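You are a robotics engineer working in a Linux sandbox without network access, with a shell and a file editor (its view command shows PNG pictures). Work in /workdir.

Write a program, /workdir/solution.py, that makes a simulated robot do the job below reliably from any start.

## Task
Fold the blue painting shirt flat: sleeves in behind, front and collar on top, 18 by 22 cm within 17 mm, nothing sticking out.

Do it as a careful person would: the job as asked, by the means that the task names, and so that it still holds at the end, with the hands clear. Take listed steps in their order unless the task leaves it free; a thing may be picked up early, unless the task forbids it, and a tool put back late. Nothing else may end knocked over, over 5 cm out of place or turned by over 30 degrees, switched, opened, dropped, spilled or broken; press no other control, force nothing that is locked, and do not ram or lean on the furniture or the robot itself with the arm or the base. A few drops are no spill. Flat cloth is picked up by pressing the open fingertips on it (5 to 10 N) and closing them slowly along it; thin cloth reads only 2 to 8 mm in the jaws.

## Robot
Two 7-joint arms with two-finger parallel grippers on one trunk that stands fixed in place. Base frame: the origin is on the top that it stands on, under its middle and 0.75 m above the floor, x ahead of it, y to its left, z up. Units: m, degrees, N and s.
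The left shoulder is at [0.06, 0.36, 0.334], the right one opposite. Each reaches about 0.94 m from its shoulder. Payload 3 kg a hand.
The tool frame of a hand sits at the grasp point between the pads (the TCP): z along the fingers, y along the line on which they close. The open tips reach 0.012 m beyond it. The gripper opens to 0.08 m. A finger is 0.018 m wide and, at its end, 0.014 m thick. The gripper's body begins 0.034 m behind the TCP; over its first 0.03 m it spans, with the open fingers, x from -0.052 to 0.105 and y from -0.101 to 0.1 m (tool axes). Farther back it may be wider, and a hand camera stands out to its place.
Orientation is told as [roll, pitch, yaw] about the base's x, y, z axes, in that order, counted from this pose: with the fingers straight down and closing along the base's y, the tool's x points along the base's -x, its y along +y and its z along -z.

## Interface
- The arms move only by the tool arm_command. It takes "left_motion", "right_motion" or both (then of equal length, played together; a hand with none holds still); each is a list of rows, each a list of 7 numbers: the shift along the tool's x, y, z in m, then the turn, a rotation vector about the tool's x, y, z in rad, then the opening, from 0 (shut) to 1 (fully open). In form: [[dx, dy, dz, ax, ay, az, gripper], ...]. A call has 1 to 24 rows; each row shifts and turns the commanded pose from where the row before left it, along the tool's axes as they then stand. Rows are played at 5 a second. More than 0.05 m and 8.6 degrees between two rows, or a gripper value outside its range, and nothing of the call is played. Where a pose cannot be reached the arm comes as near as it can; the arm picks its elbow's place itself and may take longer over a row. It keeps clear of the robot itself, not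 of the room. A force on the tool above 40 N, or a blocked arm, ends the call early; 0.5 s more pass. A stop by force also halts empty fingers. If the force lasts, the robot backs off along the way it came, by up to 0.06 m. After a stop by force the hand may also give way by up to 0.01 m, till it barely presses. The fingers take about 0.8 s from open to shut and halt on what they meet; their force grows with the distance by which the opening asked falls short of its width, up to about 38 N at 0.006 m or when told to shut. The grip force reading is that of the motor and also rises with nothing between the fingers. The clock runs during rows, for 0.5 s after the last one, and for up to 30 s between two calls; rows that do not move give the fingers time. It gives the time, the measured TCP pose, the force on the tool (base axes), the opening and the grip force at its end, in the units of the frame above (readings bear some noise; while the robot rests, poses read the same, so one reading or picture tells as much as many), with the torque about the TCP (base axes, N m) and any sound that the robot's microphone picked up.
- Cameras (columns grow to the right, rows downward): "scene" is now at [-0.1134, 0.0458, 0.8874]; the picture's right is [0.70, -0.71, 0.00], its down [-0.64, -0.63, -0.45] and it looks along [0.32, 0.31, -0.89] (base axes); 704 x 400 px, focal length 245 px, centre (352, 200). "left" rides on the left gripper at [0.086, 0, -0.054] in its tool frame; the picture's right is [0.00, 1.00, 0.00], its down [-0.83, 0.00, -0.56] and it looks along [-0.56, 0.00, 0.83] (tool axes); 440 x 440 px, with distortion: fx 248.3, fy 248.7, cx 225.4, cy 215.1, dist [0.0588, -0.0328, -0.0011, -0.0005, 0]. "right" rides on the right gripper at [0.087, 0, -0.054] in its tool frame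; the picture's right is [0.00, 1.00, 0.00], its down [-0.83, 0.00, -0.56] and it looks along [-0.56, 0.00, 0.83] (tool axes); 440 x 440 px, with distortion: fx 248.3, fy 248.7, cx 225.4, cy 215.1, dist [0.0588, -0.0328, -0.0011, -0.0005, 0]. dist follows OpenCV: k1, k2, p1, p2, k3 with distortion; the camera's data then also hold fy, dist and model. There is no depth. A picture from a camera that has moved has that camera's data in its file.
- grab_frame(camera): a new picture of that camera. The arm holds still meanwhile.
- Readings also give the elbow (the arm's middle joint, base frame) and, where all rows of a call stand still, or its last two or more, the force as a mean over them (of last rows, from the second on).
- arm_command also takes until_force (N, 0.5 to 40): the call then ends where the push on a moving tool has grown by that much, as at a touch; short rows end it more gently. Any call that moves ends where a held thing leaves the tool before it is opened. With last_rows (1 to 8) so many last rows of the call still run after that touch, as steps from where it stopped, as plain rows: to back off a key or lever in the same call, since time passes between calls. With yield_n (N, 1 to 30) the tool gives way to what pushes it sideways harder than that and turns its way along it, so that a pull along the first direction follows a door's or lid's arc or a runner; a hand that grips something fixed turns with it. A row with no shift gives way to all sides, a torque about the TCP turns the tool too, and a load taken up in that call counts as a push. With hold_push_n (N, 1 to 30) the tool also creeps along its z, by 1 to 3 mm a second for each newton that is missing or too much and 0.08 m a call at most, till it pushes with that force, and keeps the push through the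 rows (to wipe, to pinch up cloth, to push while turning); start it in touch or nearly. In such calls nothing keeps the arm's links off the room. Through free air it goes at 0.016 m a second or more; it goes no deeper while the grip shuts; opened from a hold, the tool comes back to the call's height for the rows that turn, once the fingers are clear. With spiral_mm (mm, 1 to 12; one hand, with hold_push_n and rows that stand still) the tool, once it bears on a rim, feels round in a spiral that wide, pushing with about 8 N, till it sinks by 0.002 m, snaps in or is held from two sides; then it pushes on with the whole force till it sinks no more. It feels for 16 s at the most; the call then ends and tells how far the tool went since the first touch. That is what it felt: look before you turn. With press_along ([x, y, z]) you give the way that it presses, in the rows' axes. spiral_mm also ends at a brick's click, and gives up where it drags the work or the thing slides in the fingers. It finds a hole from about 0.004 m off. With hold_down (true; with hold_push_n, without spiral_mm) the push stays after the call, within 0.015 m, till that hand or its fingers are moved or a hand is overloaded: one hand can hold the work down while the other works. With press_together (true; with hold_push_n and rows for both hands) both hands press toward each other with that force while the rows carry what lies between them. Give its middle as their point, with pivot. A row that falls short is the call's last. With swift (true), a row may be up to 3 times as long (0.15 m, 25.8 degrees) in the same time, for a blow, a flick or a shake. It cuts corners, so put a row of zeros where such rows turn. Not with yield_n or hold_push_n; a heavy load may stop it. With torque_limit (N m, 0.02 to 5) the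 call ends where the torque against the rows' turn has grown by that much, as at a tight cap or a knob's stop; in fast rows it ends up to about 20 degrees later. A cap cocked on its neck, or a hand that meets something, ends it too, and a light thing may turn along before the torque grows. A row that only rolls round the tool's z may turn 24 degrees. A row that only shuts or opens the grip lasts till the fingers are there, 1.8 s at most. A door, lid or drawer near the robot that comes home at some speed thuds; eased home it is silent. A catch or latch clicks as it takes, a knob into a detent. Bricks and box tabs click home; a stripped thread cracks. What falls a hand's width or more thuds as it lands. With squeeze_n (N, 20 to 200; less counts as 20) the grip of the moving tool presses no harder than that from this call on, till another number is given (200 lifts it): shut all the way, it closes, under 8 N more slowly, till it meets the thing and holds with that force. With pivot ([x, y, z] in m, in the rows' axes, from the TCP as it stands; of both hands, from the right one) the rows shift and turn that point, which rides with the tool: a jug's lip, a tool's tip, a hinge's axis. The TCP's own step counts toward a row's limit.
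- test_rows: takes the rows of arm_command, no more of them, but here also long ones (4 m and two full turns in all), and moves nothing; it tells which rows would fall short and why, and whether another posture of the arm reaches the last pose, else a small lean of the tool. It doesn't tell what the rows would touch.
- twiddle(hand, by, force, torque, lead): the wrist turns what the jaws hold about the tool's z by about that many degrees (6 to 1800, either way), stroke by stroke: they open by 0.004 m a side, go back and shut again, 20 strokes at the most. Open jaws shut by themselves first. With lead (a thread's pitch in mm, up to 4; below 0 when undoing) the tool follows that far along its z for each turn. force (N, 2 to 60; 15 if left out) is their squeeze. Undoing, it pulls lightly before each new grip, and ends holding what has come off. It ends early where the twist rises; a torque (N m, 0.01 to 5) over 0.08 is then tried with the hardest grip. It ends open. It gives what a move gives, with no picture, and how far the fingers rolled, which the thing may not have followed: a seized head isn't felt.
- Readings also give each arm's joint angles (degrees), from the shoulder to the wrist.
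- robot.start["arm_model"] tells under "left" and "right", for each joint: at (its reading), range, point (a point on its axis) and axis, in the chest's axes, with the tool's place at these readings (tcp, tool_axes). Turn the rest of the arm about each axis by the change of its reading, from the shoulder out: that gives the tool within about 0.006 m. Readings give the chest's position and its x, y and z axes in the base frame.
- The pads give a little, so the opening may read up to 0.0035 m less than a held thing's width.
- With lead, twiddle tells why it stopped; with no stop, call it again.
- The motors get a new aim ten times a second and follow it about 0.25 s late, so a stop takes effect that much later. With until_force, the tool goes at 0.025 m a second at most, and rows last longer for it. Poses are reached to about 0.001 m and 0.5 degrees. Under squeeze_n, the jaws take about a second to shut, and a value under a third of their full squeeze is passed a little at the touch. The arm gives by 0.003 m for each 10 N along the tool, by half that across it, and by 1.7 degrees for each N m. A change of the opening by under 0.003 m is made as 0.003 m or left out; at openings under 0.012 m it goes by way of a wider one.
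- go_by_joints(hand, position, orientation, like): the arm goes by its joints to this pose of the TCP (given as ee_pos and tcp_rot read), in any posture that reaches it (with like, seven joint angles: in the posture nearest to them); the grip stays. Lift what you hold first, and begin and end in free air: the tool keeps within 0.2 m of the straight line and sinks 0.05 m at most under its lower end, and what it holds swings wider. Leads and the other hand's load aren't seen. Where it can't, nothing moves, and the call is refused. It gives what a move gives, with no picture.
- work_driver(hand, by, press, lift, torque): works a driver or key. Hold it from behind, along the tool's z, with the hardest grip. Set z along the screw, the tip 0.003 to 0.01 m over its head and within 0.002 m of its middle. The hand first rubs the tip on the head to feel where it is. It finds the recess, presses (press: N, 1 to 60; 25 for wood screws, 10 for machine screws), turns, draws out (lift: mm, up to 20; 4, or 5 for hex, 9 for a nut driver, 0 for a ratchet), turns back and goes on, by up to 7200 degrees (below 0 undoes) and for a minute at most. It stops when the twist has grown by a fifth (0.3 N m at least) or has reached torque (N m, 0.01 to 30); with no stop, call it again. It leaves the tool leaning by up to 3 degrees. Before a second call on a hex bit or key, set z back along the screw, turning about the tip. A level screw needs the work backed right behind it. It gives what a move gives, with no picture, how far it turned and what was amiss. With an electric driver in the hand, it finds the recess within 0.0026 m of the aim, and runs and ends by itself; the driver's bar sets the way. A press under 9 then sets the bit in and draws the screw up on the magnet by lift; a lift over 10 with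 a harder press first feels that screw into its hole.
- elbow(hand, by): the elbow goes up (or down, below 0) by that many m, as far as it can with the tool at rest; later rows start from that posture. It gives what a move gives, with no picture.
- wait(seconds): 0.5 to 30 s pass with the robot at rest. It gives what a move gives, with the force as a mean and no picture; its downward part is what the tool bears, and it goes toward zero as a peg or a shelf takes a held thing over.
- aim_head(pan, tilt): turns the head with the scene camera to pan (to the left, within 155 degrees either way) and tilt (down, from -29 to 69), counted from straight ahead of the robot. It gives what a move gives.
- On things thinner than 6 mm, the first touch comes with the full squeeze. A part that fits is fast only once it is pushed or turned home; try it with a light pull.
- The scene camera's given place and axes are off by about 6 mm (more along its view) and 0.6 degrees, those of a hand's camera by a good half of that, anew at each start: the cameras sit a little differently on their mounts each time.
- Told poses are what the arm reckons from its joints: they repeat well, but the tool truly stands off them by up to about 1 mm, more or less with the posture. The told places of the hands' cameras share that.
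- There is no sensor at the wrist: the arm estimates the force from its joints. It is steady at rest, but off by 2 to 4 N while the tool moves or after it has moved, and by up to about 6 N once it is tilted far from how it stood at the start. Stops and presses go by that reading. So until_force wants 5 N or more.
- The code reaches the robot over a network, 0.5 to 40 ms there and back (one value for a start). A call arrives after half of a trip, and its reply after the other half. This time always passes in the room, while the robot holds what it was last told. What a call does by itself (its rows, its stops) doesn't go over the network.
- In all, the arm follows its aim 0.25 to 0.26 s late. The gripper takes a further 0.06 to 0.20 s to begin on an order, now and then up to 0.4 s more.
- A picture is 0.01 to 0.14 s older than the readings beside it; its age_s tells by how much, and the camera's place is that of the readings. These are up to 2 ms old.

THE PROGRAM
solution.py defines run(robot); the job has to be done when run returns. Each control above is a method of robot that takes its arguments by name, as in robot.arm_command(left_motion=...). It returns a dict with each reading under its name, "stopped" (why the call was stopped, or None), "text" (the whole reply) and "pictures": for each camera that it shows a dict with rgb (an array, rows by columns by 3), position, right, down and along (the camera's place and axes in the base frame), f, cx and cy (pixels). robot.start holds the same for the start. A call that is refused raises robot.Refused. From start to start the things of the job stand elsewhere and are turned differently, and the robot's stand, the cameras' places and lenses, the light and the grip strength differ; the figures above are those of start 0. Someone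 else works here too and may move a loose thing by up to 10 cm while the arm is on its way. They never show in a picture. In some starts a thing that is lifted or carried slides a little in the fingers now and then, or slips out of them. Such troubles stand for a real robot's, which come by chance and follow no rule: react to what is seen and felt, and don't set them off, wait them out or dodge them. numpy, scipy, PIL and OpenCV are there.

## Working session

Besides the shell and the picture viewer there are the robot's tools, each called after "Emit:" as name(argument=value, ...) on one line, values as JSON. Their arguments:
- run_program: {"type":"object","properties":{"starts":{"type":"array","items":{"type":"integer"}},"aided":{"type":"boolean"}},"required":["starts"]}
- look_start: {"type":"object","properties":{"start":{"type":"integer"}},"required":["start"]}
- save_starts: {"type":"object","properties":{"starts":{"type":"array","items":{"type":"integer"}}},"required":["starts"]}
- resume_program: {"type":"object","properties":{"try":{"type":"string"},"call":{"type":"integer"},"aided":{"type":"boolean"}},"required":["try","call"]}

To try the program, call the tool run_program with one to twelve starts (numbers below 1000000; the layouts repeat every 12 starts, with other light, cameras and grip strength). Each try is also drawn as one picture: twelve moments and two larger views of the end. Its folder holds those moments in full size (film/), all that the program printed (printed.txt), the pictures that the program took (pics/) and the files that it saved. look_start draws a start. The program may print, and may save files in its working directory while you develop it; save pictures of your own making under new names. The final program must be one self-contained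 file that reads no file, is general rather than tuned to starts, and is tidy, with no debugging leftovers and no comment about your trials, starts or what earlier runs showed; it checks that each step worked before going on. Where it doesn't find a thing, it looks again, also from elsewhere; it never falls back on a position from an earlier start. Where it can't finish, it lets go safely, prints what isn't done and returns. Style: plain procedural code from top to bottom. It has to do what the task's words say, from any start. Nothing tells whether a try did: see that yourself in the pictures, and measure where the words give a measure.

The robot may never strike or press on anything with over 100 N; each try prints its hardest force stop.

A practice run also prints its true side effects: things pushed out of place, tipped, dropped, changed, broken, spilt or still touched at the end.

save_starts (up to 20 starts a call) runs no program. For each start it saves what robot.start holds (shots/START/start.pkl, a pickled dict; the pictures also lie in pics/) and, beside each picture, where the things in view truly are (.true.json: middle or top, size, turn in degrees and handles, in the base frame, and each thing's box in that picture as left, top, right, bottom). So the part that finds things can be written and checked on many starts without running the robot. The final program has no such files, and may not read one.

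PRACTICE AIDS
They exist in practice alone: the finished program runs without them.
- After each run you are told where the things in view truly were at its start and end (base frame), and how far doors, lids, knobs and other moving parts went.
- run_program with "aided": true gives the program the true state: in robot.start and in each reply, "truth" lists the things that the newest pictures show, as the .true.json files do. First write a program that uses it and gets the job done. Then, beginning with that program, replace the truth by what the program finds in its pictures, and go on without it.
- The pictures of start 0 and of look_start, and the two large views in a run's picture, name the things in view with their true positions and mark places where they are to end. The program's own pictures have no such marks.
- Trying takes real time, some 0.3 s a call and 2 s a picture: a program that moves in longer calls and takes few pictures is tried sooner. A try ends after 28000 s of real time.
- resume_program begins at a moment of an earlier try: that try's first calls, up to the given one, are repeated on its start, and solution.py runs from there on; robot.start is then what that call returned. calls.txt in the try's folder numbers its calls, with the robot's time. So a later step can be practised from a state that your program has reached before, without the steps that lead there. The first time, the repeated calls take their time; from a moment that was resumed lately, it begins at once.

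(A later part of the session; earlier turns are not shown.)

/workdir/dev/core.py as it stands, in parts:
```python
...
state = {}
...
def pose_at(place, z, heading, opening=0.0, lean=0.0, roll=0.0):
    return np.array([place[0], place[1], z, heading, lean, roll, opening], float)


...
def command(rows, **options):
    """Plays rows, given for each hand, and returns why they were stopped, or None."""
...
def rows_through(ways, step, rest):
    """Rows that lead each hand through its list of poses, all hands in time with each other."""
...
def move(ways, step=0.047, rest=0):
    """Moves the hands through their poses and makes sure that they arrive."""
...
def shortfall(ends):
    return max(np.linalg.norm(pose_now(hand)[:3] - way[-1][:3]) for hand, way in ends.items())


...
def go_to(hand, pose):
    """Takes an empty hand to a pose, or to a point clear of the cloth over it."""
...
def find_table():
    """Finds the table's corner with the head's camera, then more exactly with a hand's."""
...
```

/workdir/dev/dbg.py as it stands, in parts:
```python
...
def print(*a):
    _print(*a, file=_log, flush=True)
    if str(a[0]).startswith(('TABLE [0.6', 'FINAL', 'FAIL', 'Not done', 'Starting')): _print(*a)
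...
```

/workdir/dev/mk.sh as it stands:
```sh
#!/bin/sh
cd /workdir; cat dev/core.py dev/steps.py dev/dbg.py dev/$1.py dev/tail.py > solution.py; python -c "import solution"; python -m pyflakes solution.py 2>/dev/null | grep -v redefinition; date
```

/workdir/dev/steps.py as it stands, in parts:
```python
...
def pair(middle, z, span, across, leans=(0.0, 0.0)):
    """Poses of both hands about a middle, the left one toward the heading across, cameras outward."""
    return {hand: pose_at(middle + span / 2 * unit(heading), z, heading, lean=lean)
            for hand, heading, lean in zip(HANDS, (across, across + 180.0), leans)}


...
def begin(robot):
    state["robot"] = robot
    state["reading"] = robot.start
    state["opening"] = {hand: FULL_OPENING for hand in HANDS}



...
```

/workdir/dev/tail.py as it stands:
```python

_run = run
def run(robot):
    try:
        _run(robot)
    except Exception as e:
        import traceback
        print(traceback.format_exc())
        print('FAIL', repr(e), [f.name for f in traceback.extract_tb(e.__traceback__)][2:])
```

```bash
cd /workdir; python dev/tv.py 019 left -3: 6 0.0021; for i in 0 1 2 3 4 5 6 7; do echo start $i; grep -h "LYING\|spots" runs/019_start$i/log.txt | cut -c1-200; done; grep -B8 Traceback runs/019_start0/log.txt | cut -c1-250
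```

```text
24
start 0
LYING {'origin': [0.0924, 0.0218], 'heading': 1.1612, 'width': 0.3225, 'taper': 0.94, 'length': 0.4389, 'area': 0.1444, 'print': 0.0}
spots {'left': array([ 0.36986205, -0.00485245]), 'right': array([0.018     , 0.00362866])}
LYING {'origin': [0.097, 0.0283], 'heading': 0.4939, 'width': 0.2557, 'taper': 1.1906, 'length': 0.4393, 'area': 0.1147, 'print': 0.0}
spots {'left': array([0.36026168, 0.28      ]), 'right': array([0.018     , 0.24950779])}
LYING {'origin': [0.0907, 0.0399], 'heading': -0.6095, 'width': 0.1775, 'taper': 0.6095, 'length': 0.4418, 'area': 0.0755, 'print': 0.0}
spots {'left': array([0.41792762, 0.03010589]), 'right': array([0.42172524, 0.15019258])}
    take_pair({hand: pose_at(place_on(shirt, *spots[hand]), 0.018, shirt["heading"] + turn, 0.04)
start 1
LYING {'origin': [0.0952, 0.0322], 'heading': 1.1234, 'width': 0.3203, 'taper': 0.0458, 'length': 0.4359, 'area': 0.1425, 'print': 0.0}
spots {'left': array([ 0.35985778, -0.01507053]), 'right': array([0.018     , 0.00419632])}
LYING {'origin': [0.096, 0.032], 'heading': 0.0, 'width': 0.2546, 'taper': 0.7162, 'length': 0.436, 'area': 0.1133, 'print': 0.0}
spots {'left': array([0.35900001, 0.28      ]), 'right': array([0.018, 0.248])}
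LYING {'origin': [0.091, 0.043], 'heading': -0.0, 'width': 0.1746, 'taper': -0.7848, 'length': 0.439, 'area': 0.0738, 'print': 0.0}
spots {'left': array([0.412, 0.026]), 'right': array([0.421, 0.15 ])}
    take_pair({hand: pose_at(place_on(shirt, *spots[hand]), 0.018, shirt["heading"] + turn, 0.04)
start 2
LYING {'origin': [0.0977, 0.0316], 'heading': 3.1798, 'width': 0.3173, 'taper': 0.3339, 'length': 0.4301, 'area': 0.1379, 'print': 0.0}
spots {'left': array([ 0.34942725, -0.02400005]), 'right': array([0.018     , 0.00383513])}
LYING {'origin': [0.1017, 0.032], 'heading': 1.4943, 'width': 0.2484, 'taper': -0.2491, 'length': 0.4259, 'area': 0.107, 'print': 0.0}
spots {'left': array([0.34818708, 0.27443301]), 'right': array([0.018    , 0.2412988])}
LYING {'origin': [0.0956, 0.0416], 'heading': 1.0809, 'width': 0.1714, 'taper': -2.086, 'length': 0.4292, 'area': 0.0706, 'print': 0.0}
spots {'left': array([0.40592497, 0.02128298]), 'right': array([0.41305567, 0.1413111 ])}
    take_pair({hand: pose_at(place_on(shirt, *spots[hand]), 0.018, shirt["heading"] + turn, 0.04)
start 3
LYING {'origin': [0.092, 0.041], 'heading': -0.0065, 'width': 0.3215, 'taper': 1.3704, 'length': 0.437, 'area': 0.1453, 'print': 0.0}
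spots {'left': array([ 0.35702632, -0.0169814 ]), 'right': array([0.018     , 0.00298128])}
LYING {'origin': [0.1008, 0.0363], 'heading': 0.5256, 'width': 0.2508, 'taper': 0.4454, 'length': 0.4345, 'area': 0.1123, 'print': 0.0}
spots {'left': array([0.3546447, 0.28     ]), 'right': array([0.018     , 0.24552156])}
LYING {'origin': [0.092, 0.045], 'heading': -0.0, 'width': 0.1851, 'taper': 10.0806, 'length': 0.441, 'area': 0.0954, 'print': 0.0}
spots {'left': array([0.421, 0.03 ]), 'right': array([0.377, 0.221])}
    take_pair({hand: pose_at(place_on(shirt, *spots[hand]), 0.018, shirt["heading"] + turn, 0.04)
start 4
LYING {'origin': [0.1006, 0.0445], 'heading': -0.4938, 'width': 0.3174, 'taper': 3.3002, 'length': 0.4394, 'area': 0.1418, 'print': 0.0}
spots {'left': array([ 0.3623777 , -0.01465463]), 'right': array([0.018     , 0.00068126])}
LYING {'origin': [0.1012, 0.0212], 'heading': 0.5563, 'width': 0.2638, 'taper': 2.412, 'length': 0.4393, 'area': 0.1173, 'print': 0.0}
spots {'left': array([0.36234112, 0.28      ]), 'right': array([0.018     , 0.25352182])}
LYING {'origin': [0.094, 0.031], 'heading': -0.0, 'width': 0.1771, 'taper': -1.9415, 'length': 0.444, 'area': 0.0733, 'print': 0.0}
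spots {'left': array([0.41400002, 0.0290001 ]), 'right': array([0.41499996, 0.14500011])}
    take_pair({hand: pose_at(place_on(shirt, *spots[hand]), 0.018, shirt["heading"] + turn, 0.04)
start 5
LYING {'origin': [0.0932, 0.028], 'heading': 0.8551, 'width': 0.3221, 'taper': 2.0557, 'length': 0.4425, 'area': 0.1454, 'print': 0.0}
spots {'left': array([ 0.36692684, -0.00916372]), 'right': array([0.018     , 0.00761165])}
LYING {'origin': [0.096, 0.024], 'heading': 0.0, 'width': 0.267, 'taper': 1.8717, 'length': 0.442, 'area': 0.1219, 'print': 0.0}
spots {'left': array([0.37200003, 0.28      ]), 'right': array([0.018     , 0.25900001])}
LYING {'origin': [0.091, 0.035], 'heading': -0.0, 'width': 0.1751, 'taper': -3.4681, 'length': 0.445, 'area': 0.0754, 'print': 0.0}
spots {'left': array([0.411, 0.022]), 'right': array([0.421, 0.146])}
    take_pair({hand: pose_at(place_on(shirt, *spots[hand]), 0.018, shirt["heading"] + turn, 0.04)
start 6
LYING {'origin': [0.0898, 0.0356], 'heading': -0.4441, 'width': 0.3186, 'taper': 2.7347, 'length': 0.4344, 'area': 0.1379, 'print': 0.0}
spots {'left': array([ 0.35819786, -0.00888087]), 'right': array([0.018     , 0.00356596])}
LYING {'origin': [0.1009, 0.0275], 'heading': 1.0609, 'width': 0.2554, 'taper': 0.5303, 'length': 0.4318, 'area': 0.1118, 'print': 0.0}
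spots {'left': array([0.35908276, 0.28      ]), 'right': array([0.018     , 0.25114125])}
LYING {'origin': [0.0915, 0.039], 'heading': 0.0, 'width': 0.1848, 'taper': 0.6511, 'length': 0.4375, 'area': 0.0773, 'print': 0.0}
spots {'left': array([0.4185, 0.029 ]), 'right': array([0.4125, 0.16  ])}
    take_pair({hand: pose_at(place_on(shirt, *spots[hand]), 0.018, shirt["heading"] + turn, 0.04)
start 7
LYING {'origin': [0.0921, 0.0371], 'heading': -1.1233, 'width': 0.3187, 'taper': 1.1233, 'length': 0.4348, 'area': 0.1436, 'print': 0.0}
spots {'left': array([ 0.3628476 , -0.00624401]), 'right': array([0.018     , 0.00529407])}
LYING {'origin': [0.0913, 0.0293], 'heading': -1.3803, 'width': 0.2623, 'taper': 3.9829, 'length': 0.4394, 'area': 0.1183, 'print': 0.0}
spots {'left': array([0.35946765, 0.28      ]), 'right': array([0.018     , 0.24948039])}
LYING {'origin': [0.0884, 0.0408], 'heading': -1.8882, 'width': 0.1721, 'taper': -1.9903, 'length': 0.4417, 'area': 0.0716, 'print': 0.0}
spots {'left': array([0.40883512, 0.02765524]), 'right': array([0.41117449, 0.1397704 ])}
    take_pair({hand: pose_at(place_on(shirt, *spots[hand]), 0.018, shirt["heading"] + turn, 0.04)
right_grip_force: 0.0
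right_joint angles: [24.2, -8.9, 41.6, 145.8, 9.2, 41.1, 13.7]
right_elbow: [0.049, -0.3048, 0.6561]
right hand out of reach, approached as far as the arm can: row 1 (row 1: the arm would meet the other arm; short by 0.034 m and 0.0 degrees)
right joints allow a turn about the tool's z of: [0.0, -60.0]
chest position: [0.0, 0.0001, 0.3341]
chest axes: [[1.0, 0.0, 0.0], [0.0, 1.0, 0.0], [0.0, 0.0, 1.0]]
head pan, tilt: [0.0, 58.1]
Traceback (most recent call last):
--
           ~~~~~~~~~~~~^^
Refused: it found no way there; nothing moved

During handling of the above exception, another exception occurred:

Traceback (most recent call last):
```

View /workdir/pics/m1.png

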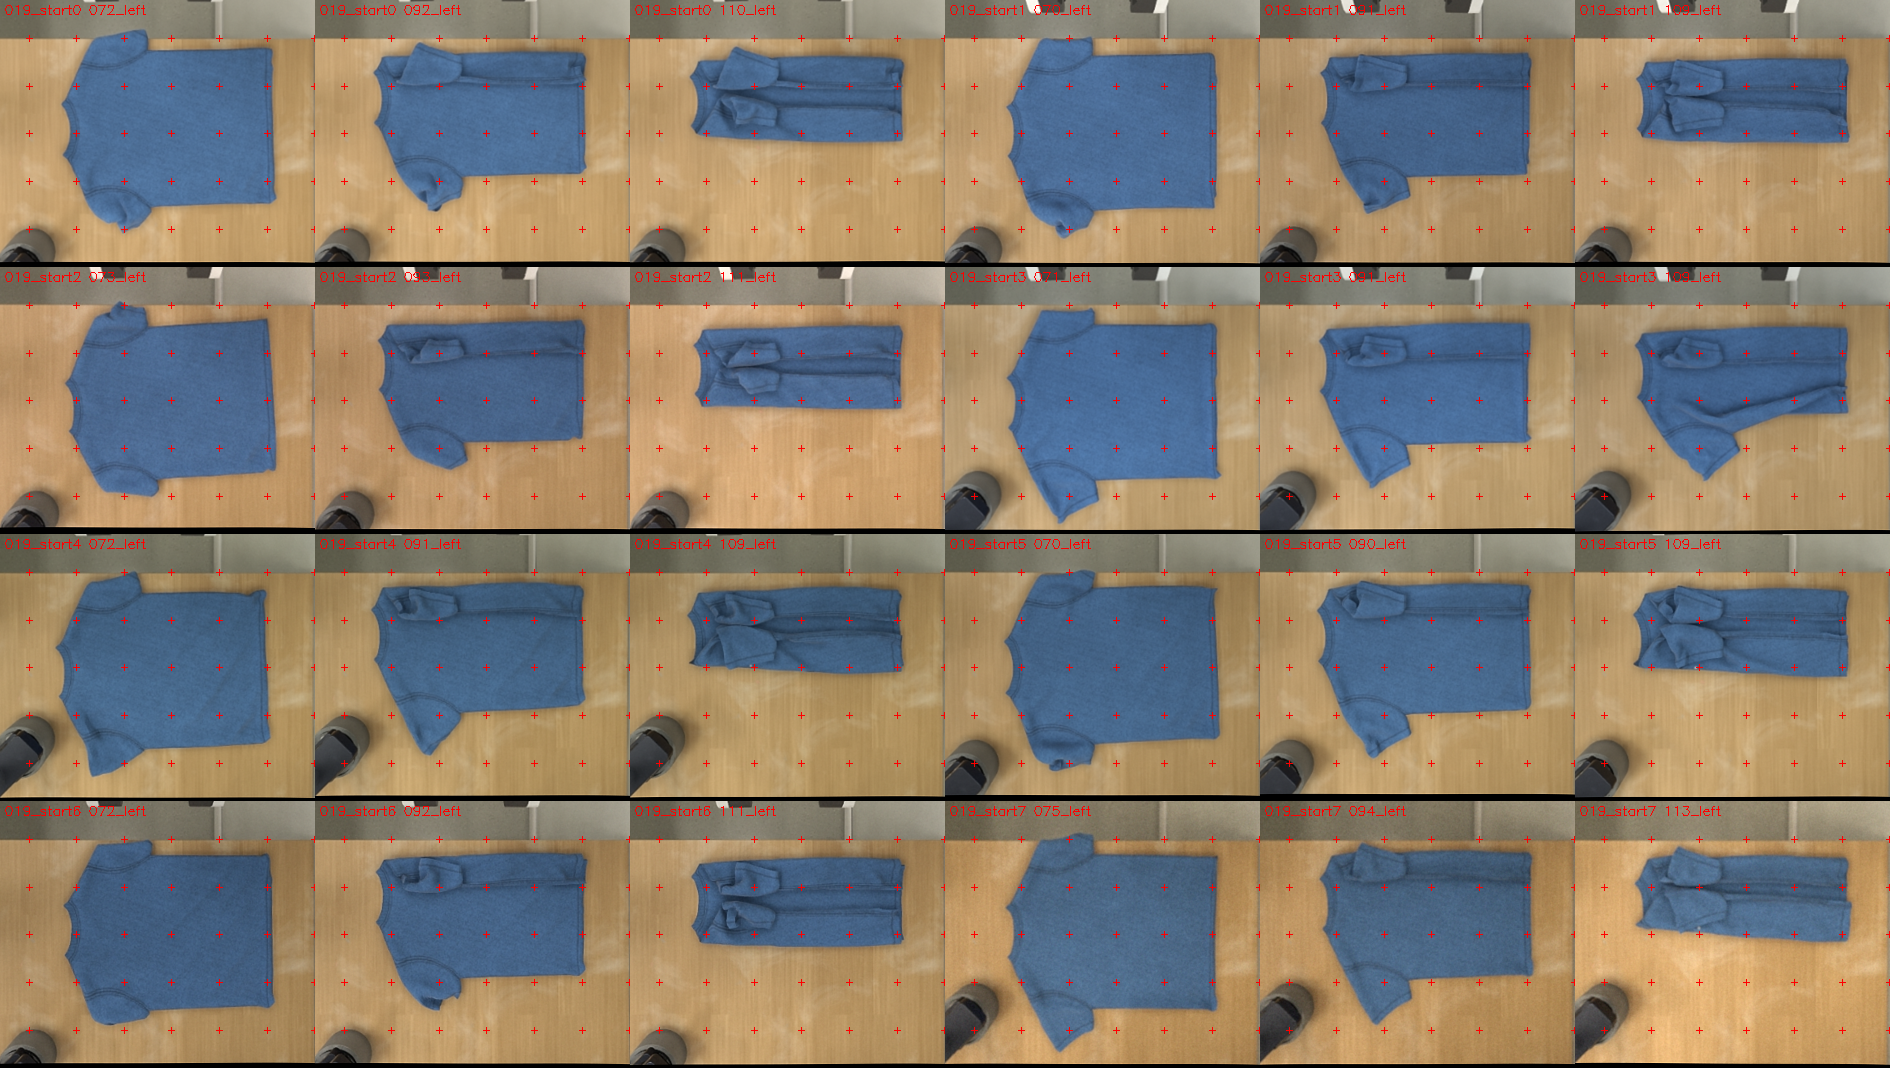

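```bash
cd /workdir; grep -A22 "0.3546447" runs/019_start3/log.txt | cut -c1-190; cat > dev/e2.py <<'EOF'
def run(robot):
    begin(robot)
    find_table()
    def tryit(name, poses):
        rows = rows_through({h: [p] for h, p in poses.items()}, 0.047, 0)
        for f in range(0, len(next(iter(rows.values()))), 24): command({h: r[f:f+24] for h, r in rows.items()})
        t = [l for l in state['reading']['text'].split('\n') if 'out of reach' in l]
        print('RESULT', name, round(shortfall({h: [p] for h, p in poses.items()}), 4), [x[50:150] for x in t])
    for leans in ((0, 0), (-12, 0), (-12, -12)):
        for h, p in pair((0.52, 0.13), 0.15, 0.2, -90, leans).items(): go_to(h, p)
        for span in (0.15, 0.14, 0.13, 0.12, 0.11):
            tryit((leans, 0.52, span), pair((0.52, 0.13), 0.09, span, -90, leans))
        for u, z in ((0.3, 0.2), (0.115, 0.05)):
            for span in (0.15, 0.135, 0.12):
                tryit((leans, u, span), pair((u, 0.13), z, span, -90, leans))
        tryit('out', pair((0.25, 0.15), 0.2, 0.3, -90))
    go_to("right", pose_at((0.11, 0.27), 0.15, 0))
    move({"right": [pose_at((0.11, 0.27), 0.03, 0)]})
    for heading, lean, roll in ((-160, 0, 0), (-160, 0, 12), (115, 25, 0), (135, 25, 0), (90, 25, 0)):
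        go_to("left", pose_at((0.42, 0.2), 0.15, heading, 0.03, lean, roll))
        for v in (0.31, 0.33, 0.35, 0.37):
            tryit((heading, lean, roll, v), {"left": pose_at((0.43, v), 0.085, heading, 0.03, lean, roll)})
        move({"left": [pose_at((0.42, 0.15), 0.15, heading, 0.03, lean, roll)]})
EOF
dev/mk.sh e2
```

```text
spots {'left': array([0.3546447, 0.28     ]), 'right': array([0.018     , 0.24552156])}
166.4/535 swing left [0.453, 0.319, 0.15, -159.5, -0.1, 0.0, 0.03] [77.8, -1.9, -0.5, 153.0, 0.2, 29.0, -127.3]  
167.5/536 n=3  | r 0.221 0.407 0.450 90 F[ 1 -1 -2] w80.0 g0 J3=0 
170.1/538 swing right [0.22, 0.282, 0.15, 0.5, -0.1, 0.1, 0.08] [0.6, -18.7, 37.2, 167.7, 23.1, 29.3, 60.4]  
171.2/539 n=3  | r 0.116 0.282 0.149 1 F[-1  1  0] w32.2 g0 J3=30 
173.1/544 n=3  | l 0.453 0.321 0.030 -159 F[ 1  0 -1] w32.5 g0 J3=1 | r 0.117 0.281 0.030 1 F[ 0  0 -1] w32.2 g0 J3=11 
174.6/550 n=4 until_force | l 0.452 0.320 0.015 -159 F[1 0 3] w32.5 g0 J3=-0 | r 0.116 0.281 0.015 1 F[1 0 2] w32.2 g0 J3=6 stopped in row 4 (right hand): the force on the tool changed by as
182.3/583 n=8 hold_push_n | l 0.452 0.319 0.015 -160 F[ 0 -1  7] w1.2 g1 J3=-0 | r 0.117 0.281 0.015 0 F[2 1 7] w1.5 g38 J3=4 
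185.4/596 n=13  | l 0.455 0.135 0.027 -160 F[2 0 1] w0.9 g0 J3=-0 | r 0.117 0.167 0.027 0 F[ 1 -1 -1] w1.5 g38 J3=14 
187.2/602 n=4  | l 0.455 0.135 0.097 -160 F[ 2 -1  1] w29.8 g0 J3=-6 | r 0.118 0.168 0.097 0 F[ 1  0 -1] w29.5 g0 J3=23 
189.2/604 n=4  | r 0.219 0.168 0.151 0 F[ 0  2 -1] w29.5 g0 J3=32 
192.3/605 swing right [0.219, 0.407, 0.45, 89.9, 0.0, 0.2, 0.03] [23.4, -64.8, 0.0, 150.0, 0.3, 94.8, -21.5]  
194.5/606 n=2  | r 0.155 0.407 0.450 90 F[0 1 0] w80.0 g0 J3=-7 
195.6/607 n=3  | l 0.456 0.135 0.150 -160 F[ 2 -2 -1] w29.8 g0 J3=-6 
201.3/610 swing left [0.34, 0.029, 0.387, 90.1, 34.2, 0.0, 0.03] [51.0, -10.3, -24.9, 122.9, 28.5, 79.4, 63.4]  
      truth left [[0.099, 0.105, 0.011], [0.102, 0.171, 0.012], [0.389, 0.348, 0.005], [0.436, 0.083, 0.009], [0.52, 0.132, 0.002]] 0.64 0.039
LYING {'origin': [0.092, 0.045], 'heading': -0.0, 'width': 0.1851, 'taper': 10.0806, 'length': 0.441, 'area': 0.0954, 'print': 0.0}
spots {'left': array([0.421, 0.03 ]), 'right': array([0.377, 0.221])}
205.3/613 swing left [0.513, 0.076, 0.15, -90.1, 0.1, 0.0, 0.03] [68.6, -26.2, -36.9, 173.6, -30.7, 31.6, -73.7]  
206.4/614 n=3  | r 0.220 0.407 0.450 90 F[ 2  1 -1] w80.0 g0 J3=1 
208.7/615 swing right [0.469, 0.266, 0.15, 89.9, 0.0, -0.1, 0.08] [44.7, -8.6, 29.1, 159.7, 8.7, 28.1, 21.0]  
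210.7/616 n=3  | l 0.513 0.075 0.071 -90 F[ 1 -1  2] w40.0 g0 J3=-80 | r 0.469 0.266 0.060 90 F[0 1 0] w40.0 g0 J3=21 
212.0/617 n=1  | l 0.513 0.075 0.071 -90 F[ 1 -1  2] w40.0 g0 J3=-80 | r 0.469 0.267 0.032 90 F[0 0 0] w40.0 g0 J3=12 
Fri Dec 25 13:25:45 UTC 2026
```

Emit:
run_program(starts=[7,0], aided=true)

```text
start 7: the program ran to its end; ended at 119 s after 81 calls; force stops 0; side effects: none; picture: runs/020_start7/film.png
truly, at the start (base frame, m): blue painting shirt middle [0.217, 0.022, 0.022], its own corners (two of the hem, then the upper outer ends) [[0.254, 0.064, 0.003], [0.216, 0.015, 0.002], [0.162, 0.066, 0.001], [0.303, -0.066, 0.002]], the middle of its top edge [0.189, -0.028, 0.002], 22% lying open
truly, at the end (base frame, m): blue painting shirt middle [0.217, 0.022, 0.022], its own corners (two of the hem, then the upper outer ends) [[0.254, 0.064, 0.003], [0.216, 0.015, 0.002], [0.162, 0.066, 0.001], [0.303, -0.066, 0.002]], the middle of its top edge [0.189, -0.028, 0.002], 22% lying open

start 0: the program ran to its end; ended at 122 s after 81 calls; force stops 0; side effects: none; picture: runs/020_start0/film.png
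truly, at the start (base frame, m): blue painting shirt middle [0.295, 0.14, 0.022], its own corners (two of the hem, then the upper outer ends) [[0.301, 0.196, 0.003], [0.298, 0.134, 0.002], [0.225, 0.143, 0.001], [0.416, 0.12, 0.002]], the middle of its top edge [0.302, 0.083, 0.002], 22% lying open
truly, at the end (base frame, m): blue painting shirt middle [0.295, 0.14, 0.022], its own corners (two of the hem, then the upper outer ends) [[0.301, 0.196, 0.003], [0.298, 0.134, 0.002], [0.225, 0.143, 0.001], [0.416, 0.12, 0.002]], the middle of its top edge [0.302, 0.083, 0.002], 22% lying open
```

```bash
cd /workdir; grep RESULT runs/020_start7/log.txt | cut -c1-150; echo; grep RESULT runs/020_start0/log.txt | grep -v "\[\]" | cut -c1-150
```

```text
RESULT ((0, 0), 0.52, 0.15) 0.0004 []
RESULT ((0, 0), 0.52, 0.14) 0.0008 []
RESULT ((0, 0), 0.52, 0.13) 0.0006 []
RESULT ((0, 0), 0.52, 0.12) 0.0002 []
RESULT ((0, 0), 0.52, 0.11) 0.0005 []
RESULT ((0, 0), 0.3, 0.15) 0.0011 []
RESULT ((0, 0), 0.3, 0.135) 0.0008 []
RESULT ((0, 0), 0.3, 0.12) 0.0009 []
RESULT ((0, 0), 0.115, 0.15) 0.0768 ['rm can: row 5 (row 5: joint 1 at its end (1 is at the shoulder); short by 0.037 m and 0.0 degrees)']
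RESULT ((0, 0), 0.115, 0.135) 0.0754 ['rm can: row 1 (row 1: joint 1 at its end (1 is at the shoulder); short by 0.037 m and 0.0 degrees)']
RESULT ((0, 0), 0.115, 0.12) 0.0749 ['rm can: row 1 (row 1: joint 1 at its end (1 is at the shoulder); short by 0.037 m and 0.0 degrees)']
RESULT out 0.001 []
RESULT ((-12, 0), 0.52, 0.15) 0.0007 []
RESULT ((-12, 0), 0.52, 0.14) 0.0009 []
RESULT ((-12, 0), 0.52, 0.13) 0.0008 []
RESULT ((-12, 0), 0.52, 0.12) 0.0008 []
RESULT ((-12, 0), 0.52, 0.11) 0.0004 []
RESULT ((-12, 0), 0.3, 0.15) 0.0014 []
RESULT ((-12, 0), 0.3, 0.135) 0.0009 []
RESULT ((-12, 0), 0.3, 0.12) 0.001 []
RESULT ((-12, 0), 0.115, 0.15) 0.0488 ['rm can: row 5 (row 5: joint 1, 2 at its end (1 is at the shoulder); short by 0.009 m and 0.0 degrees']
RESULT ((-12, 0), 0.115, 0.135) 0.0487 ['rm can: row 1 (row 1: joint 1, 2 at its end (1 is at the shoulder); short by 0.024 m and 0.0 degrees']
RESULT ((-12, 0), 0.115, 0.12) 0.0497 ['rm can: row 1 (row 1: joint 1, 2 at its end (1 is at the shoulder); short by 0.025 m and 0.0 degrees']
RESULT out 0.0008 []
RESULT ((-12, -12), 0.52, 0.15) 0.0008 []
RESULT ((-12, -12), 0.52, 0.14) 0.0004 []
RESULT ((-12, -12), 0.52, 0.13) 0.0007 []
RESULT ((-12, -12), 0.52, 0.12) 0.0007 []
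RESULT ((-12, -12), 0.52, 0.11) 0.0014 []
RESULT ((-12, -12), 0.3, 0.15) 0.0018 []
RESULT ((-12, -12), 0.3, 0.135) 0.0008 []
RESULT ((-12, -12), 0.3, 0.12) 0.0006 []
RESULT ((-12, -12), 0.115, 0.15) 0.0008 []
RESULT ((-12, -12), 0.115, 0.135) 0.0015 []
RESULT ((-12, -12), 0.115, 0.12) 0.001 []
RESULT out 0.0014 []
RESULT (-160, 0, 0, 0.31) 0.0005 []
RESULT (-160, 0, 0, 0.33) 0.0005 []
RESULT (-160, 0, 0, 0.35) 0.0006 []
RESULT (-160, 0, 0, 0.37) 0.0006 []
RESULT (-160, 0, 12, 0.31) 0.0013 []
RESULT (-160, 0, 12, 0.33) 0.0001 []
RESULT (-160, 0, 12, 0.35) 0.0009 []
RESULT (-160, 0, 12, 0.37) 0.0005 []
RESULT (115, 25, 0, 0.31) 0.0015 []
RESULT (115, 25, 0, 0.33) 0.0007 []
RESULT (115, 25, 0, 0.35) 0.0009 []
RESULT (115, 25, 0, 0.37) 0.0011 []
RESULT (135, 25, 0, 0.31) 0.0003 []
RESULT (135, 25, 0, 0.33) 0.0006 []
RESULT (135, 25, 0, 0.35) 0.0008 []
RESULT (135, 25, 0, 0.37) 0.0006 []
RESULT (90, 25, 0, 0.31) 0.0007 []
RESULT (90, 25, 0, 0.33) 0.0006 []
RESULT (90, 25, 0, 0.35) 0.0007 []
RESULT (90, 25, 0, 0.37) 0.0008 []

RESULT ((0, 0), 0.115, 0.15) 0.0158 ['rm can: row 6 (row 6: joint 1, 2 at its end (1 is at the shoulder); short by 0.016 m and 0.0 degrees']
RESULT ((0, 0), 0.115, 0.135) 0.0173 ['rm can: row 1 (row 1: joint 1, 2 at its end (1 is at the shoulder); short by 0.017 m and 0.0 degrees']
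RESULT ((0, 0), 0.115, 0.12) 0.0212 ['rm can: row 1 (row 1: joint 1, 2 at its end (1 is at the shoulder); short by 0.021 m and 0.0 degrees']
RESULT ((-12, 0), 0.115, 0.135) 0.0072 ['rm can: row 1 (row 1: joint 1, 2 at its end (1 is at the shoulder); short by 0.008 m and 1.0 degrees']
RESULT ((-12, 0), 0.115, 0.12) 0.0136 ['rm can: row 1 (row 1: joint 1, 2 at its end (1 is at the shoulder); short by 0.013 m and 0.0 degrees']
RESULT ((-12, -12), 0.115, 0.135) 0.0067 ['rm can: row 1 (row 1: joint 1, 2 at its end (1 is at the shoulder); short by 0.008 m and 1.0 degrees']
RESULT ((-12, -12), 0.115, 0.12) 0.0128 ['rm can: row 1 (row 1: joint 1, 2 at its end (1 is at the shoulder); short by 0.012 m and 0.0 degrees']
```

```bash
cd /workdir; sed -n 5,32p runs/020_start7/log.txt | cut -c1-170; for i in 0 1 2 3 4 5 6 7; do grep -B1 -A1 elbows runs/019_start$i/log.txt | cut -c1-150; done
```

```text
  6.5/  5 swing left [0.27, 0.019, 0.357, 89.885, 33.7, -0.1, 0.08] [10.7, 1.0, 19.9, 115.5, 33.3, 75.8, 63.2]  
      truth left [[0.454, 0.128, 0.003], [0.445, 0.189, 0.002], [0.52, 0.192, 0.001], [0.327, 0.184, 0.002], [0.434, 0.239, 0.002]] 0.22 0.065
TABLE [0.6756152572553771, -0.17461694698634705] 134.99940836506266
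 10.7/  8 swing left [0.52, 0.03, 0.15, -90.199, 0.0, -0.3, 0.08] [65.4, -25.5, -34.3, 173.5, -27.9, 31.3, -77.0]  
 11.8/  9 n=3  | r 0.220 0.368 0.450 90 F[ 2 -4 -1] w80.0 g0 J3=-1 
 14.3/ 11 swing right [0.521, 0.23, 0.15, 89.901, 0.1, -0.4, 0.08] [72.2, -4.6, 5.8, 156.1, 0.4, 28.8, 32.7]  
 15.7/ 12 n=2  | l 0.520 0.055 0.090 -90 F[ 2 -2  2] w0.0 g22 J3=-48 | r 0.520 0.205 0.090 90 F[ 0 -2  0] w0.0 g24 J3=4 
RESULT ((0, 0), 0.52, 0.15) 0.0004 []
 16.5/ 12 n=1  | l 0.520 0.061 0.090 -90 F[ 2 -1  1] w0.0 g22 J3=-48 | r 0.520 0.199 0.089 90 F[-1  0  0] w0.0 g24 J3=4 
RESULT ((0, 0), 0.52, 0.14) 0.0008 []
 17.2/ 13 n=1  | l 0.520 0.065 0.090 -90 F[2 0 2] w0.0 g21 J3=-47 | r 0.520 0.195 0.090 90 F[-1 -2  0] w0.0 g23 J3=4 
RESULT ((0, 0), 0.52, 0.13) 0.0006 []
 18.0/ 13 n=1  | l 0.520 0.070 0.090 -90 F[2 0 1] w0.0 g22 J3=-47 | r 0.520 0.190 0.090 90 F[ 0 -2  0] w0.0 g24 J3=4 
RESULT ((0, 0), 0.52, 0.12) 0.0002 []
 18.7/ 14 n=1  | l 0.520 0.075 0.090 -90 F[2 0 2] w0.0 g21 J3=-46 | r 0.520 0.185 0.090 90 F[ 1 -2  0] w0.0 g24 J3=4 
RESULT ((0, 0), 0.52, 0.11) 0.0005 []
 21.3/ 16 n=6  | l 0.300 0.055 0.201 -90 F[ 0 -1  1] w0.0 g22 J3=-104 | r 0.300 0.205 0.201 90 F[ 1  0 -2] w0.0 g23 J3=-12 
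RESULT ((0, 0), 0.3, 0.15) 0.0011 []
 22.1/ 16 n=1  | l 0.301 0.063 0.200 -90 F[ 0 -1  1] w0.0 g21 J3=-104 | r 0.300 0.197 0.200 90 F[ 0 -1  0] w0.0 g24 J3=-12 
RESULT ((0, 0), 0.3, 0.135) 0.0008 []
 22.8/ 17 n=1  | l 0.300 0.070 0.201 -90 F[1 1 1] w0.0 g22 J3=-104 | r 0.300 0.190 0.200 90 F[ 2 -4  1] w0.0 g23 J3=-12 
RESULT ((0, 0), 0.3, 0.12) 0.0009 []
 24.6/ 18 n=6  | l 0.175 0.060 0.098 -90 F[ 0 -1  1] w0.0 g21 J3=-90 | r 0.146 0.203 0.075 90 F[ 0 -2 -1] w0.0 g24 J3=-21 
RESULT ((0, 0), 0.115, 0.15) 0.0768 ['rm can: row 5 (row 5: joint 1 at its end (1 is at the shoulder); short by 0.037 m and 0.0 degrees)']
 25.4/ 18 n=2  | l 0.174 0.059 0.097 -90 F[ 0 -1  0] w0.0 g22 J3=-91 | r 0.130 0.200 0.062 90 F[ 1 -3 -1] w0.0 g23 J3=-18 
RESULT ((0, 0), 0.115, 0.135) 0.0754 ['rm can: row 1 (row 1: joint 1 at its end (1 is at the shoulder); short by 0.037 m and 0.0 degrees)']
 26.1/ 19 n=2  | l 0.173 0.058 0.096 -90 F[ 0 -1  0] w0.0 g21 J3=-91 | r 0.123 0.195 0.056 90 F[-1 -3  0] w0.0 g23 J3=-17 
RESULT ((0, 0), 0.115, 0.12) 0.0749 ['rm can: row 1 (row 1: joint 1 at its end (1 is at the shoulder); short by 0.037 m and 0.0 degrees)']
103.6/393 n=23  | l 0.358 0.050 0.467 -90 F[ 0  0 -1] w2.9 g6 J3=6 | r 0.360 0.333 0.468 90 F[0 1 1] w2.9 g9 J3=22 
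104.6 elbows [[25.6, -18.0, 5.8, 117.9, 1.3, 80.1, -104.0], [34.4, -31.6, 14.6, 126.2, 8.0, 99.8, 0.9]]
108.8/415 n=18  | l 0.115 0.046 0.034 -90 F[ 0 -1  0] w2.9 g6 J3=6 | r 0.114 0.335 0.033 90 F[0 1 1] w2.9 g9 J3=4 
100.2/389 n=23  | l 0.358 0.046 0.469 -90 F[ 0  1 -2] w3.0 g7 J3=6 | r 0.358 0.333 0.469 90 F[ 1  1 -2] w3.0 g6 J3=22 
101.3 elbows [[25.4, -18.2, 5.6, 117.8, 1.6, 80.6, -104.7], [35.5, -31.7, 14.0, 126.1, 7.7, 100.1, 1.6]]
105.4/409 n=18  | l 0.114 0.047 0.033 -90 F[-1 -1  0] w3.0 g7 J3=7 | r 0.117 0.335 0.031 90 F[ 0  1 -1] w3.0 g6 J3=3 
 93.7/335 n=1  | l 0.362 0.047 0.470 -90 F[-1  0  1] w2.6 g20 J3=7 | r 0.361 0.335 0.467 90 F[ 1  1 -2] w2.6 g19 J3=22 
 94.7 elbows [[24.1, -19.6, 6.9, 119.1, 2.4, 80.2, -104.3], [35.6, -33.0, 14.2, 127.3, 8.2, 99.7, 1.7]]
 99.0/361 n=18  | l 0.116 0.047 0.032 -90 F[0 1 0] w2.6 g20 J3=7 | r 0.116 0.334 0.033 90 F[-2  4 -2] w2.6 g20 J3=4 
107.7/412 n=1  | l 0.359 0.048 0.468 -90 F[1 1 0] w2.8 g12 J3=10 | r 0.360 0.334 0.467 90 F[ 2 -2  0] w3.1 g10 J3=36 
109.4 elbows [[27.3, -20.5, 9.9, 119.8, 3.1, 80.4, -98.6], [40.7, -41.6, 10.5, 133.7, 7.7, 102.3, 3.1]]
113.5/433 n=18  | l 0.115 0.048 0.032 -90 F[-1  2  0] w2.8 g11 J3=10 | r 0.116 0.337 0.032 90 F[0 1 0] w3.1 g10 J3=0 
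 99.4/362 n=1  | l 0.361 0.047 0.469 -90 F[ 1  0 -1] w1.8 g28 J3=-11 | r 0.360 0.336 0.466 90 F[2 0 0] w3.0 g3 J3=26 
101.0 elbows [[57.2, -21.9, -10.9, 121.1, -4.4, 80.3, -87.5], [50.6, -48.3, 4.8, 138.1, 6.0, 104.7, 9.3]]
105.1/382 n=18  | l 0.116 0.047 0.031 -90 F[1 0 1] w1.8 g27 J3=-9 | r 0.115 0.333 0.033 90 F[ 0 -1  0] w3.0 g4 J3=-9 
 98.9/359 n=1  | l 0.359 0.047 0.469 -90 F[-2  1  2] w3.2 g8 J3=3 | r 0.361 0.335 0.468 90 F[2 2 1] w3.2 g6 J3=35 
100.4 elbows [[33.9, -19.9, 3.4, 119.4, 1.2, 80.5, -97.5], [31.5, -41.9, 16.4, 132.6, 10.5, 103.1, -1.9]]
104.5/380 n=18  | l 0.116 0.047 0.032 -90 F[ 0 -2  2] w3.2 g8 J3=5 | r 0.115 0.333 0.033 90 F[1 2 0] w3.2 g6 J3=8 
109.5/420 n=1  | l 0.359 0.047 0.469 -90 F[-3 -1 -1] w3.2 g7 J3=7 | r 0.359 0.335 0.467 90 F[ 2 -2  0] w3.2 g6 J3=22 
110.5 elbows [[24.3, -18.8, 6.8, 118.4, 2.0, 80.4, -104.4], [35.6, -32.6, 14.0, 127.1, 8.2, 99.7, 1.7]]
114.7/438 n=18  | l 0.115 0.048 0.033 -90 F[-2 -1  0] w3.2 g7 J3=7 | r 0.116 0.335 0.033 90 F[2 2 2] w3.2 g5 J3=4 
 98.7/350 n=1  | l 0.359 0.048 0.469 -90 F[ 0 -1  0] w3.0 g4 J3=-2 | r 0.362 0.335 0.467 90 F[1 0 1] w2.0 g30 J3=27 
100.3 elbows [[46.6, -19.1, -2.4, 118.8, -0.8, 80.5, -90.7], [48.0, -48.0, 5.2, 137.7, 5.6, 105.0, 7.0]]
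104.4/370 n=18  | l 0.115 0.046 0.032 -90 F[ 0 -1  1] w3.0 g3 J3=-2 | r 0.116 0.333 0.032 90 F[1 1 0] w2.0 g29 J3=-7 
```

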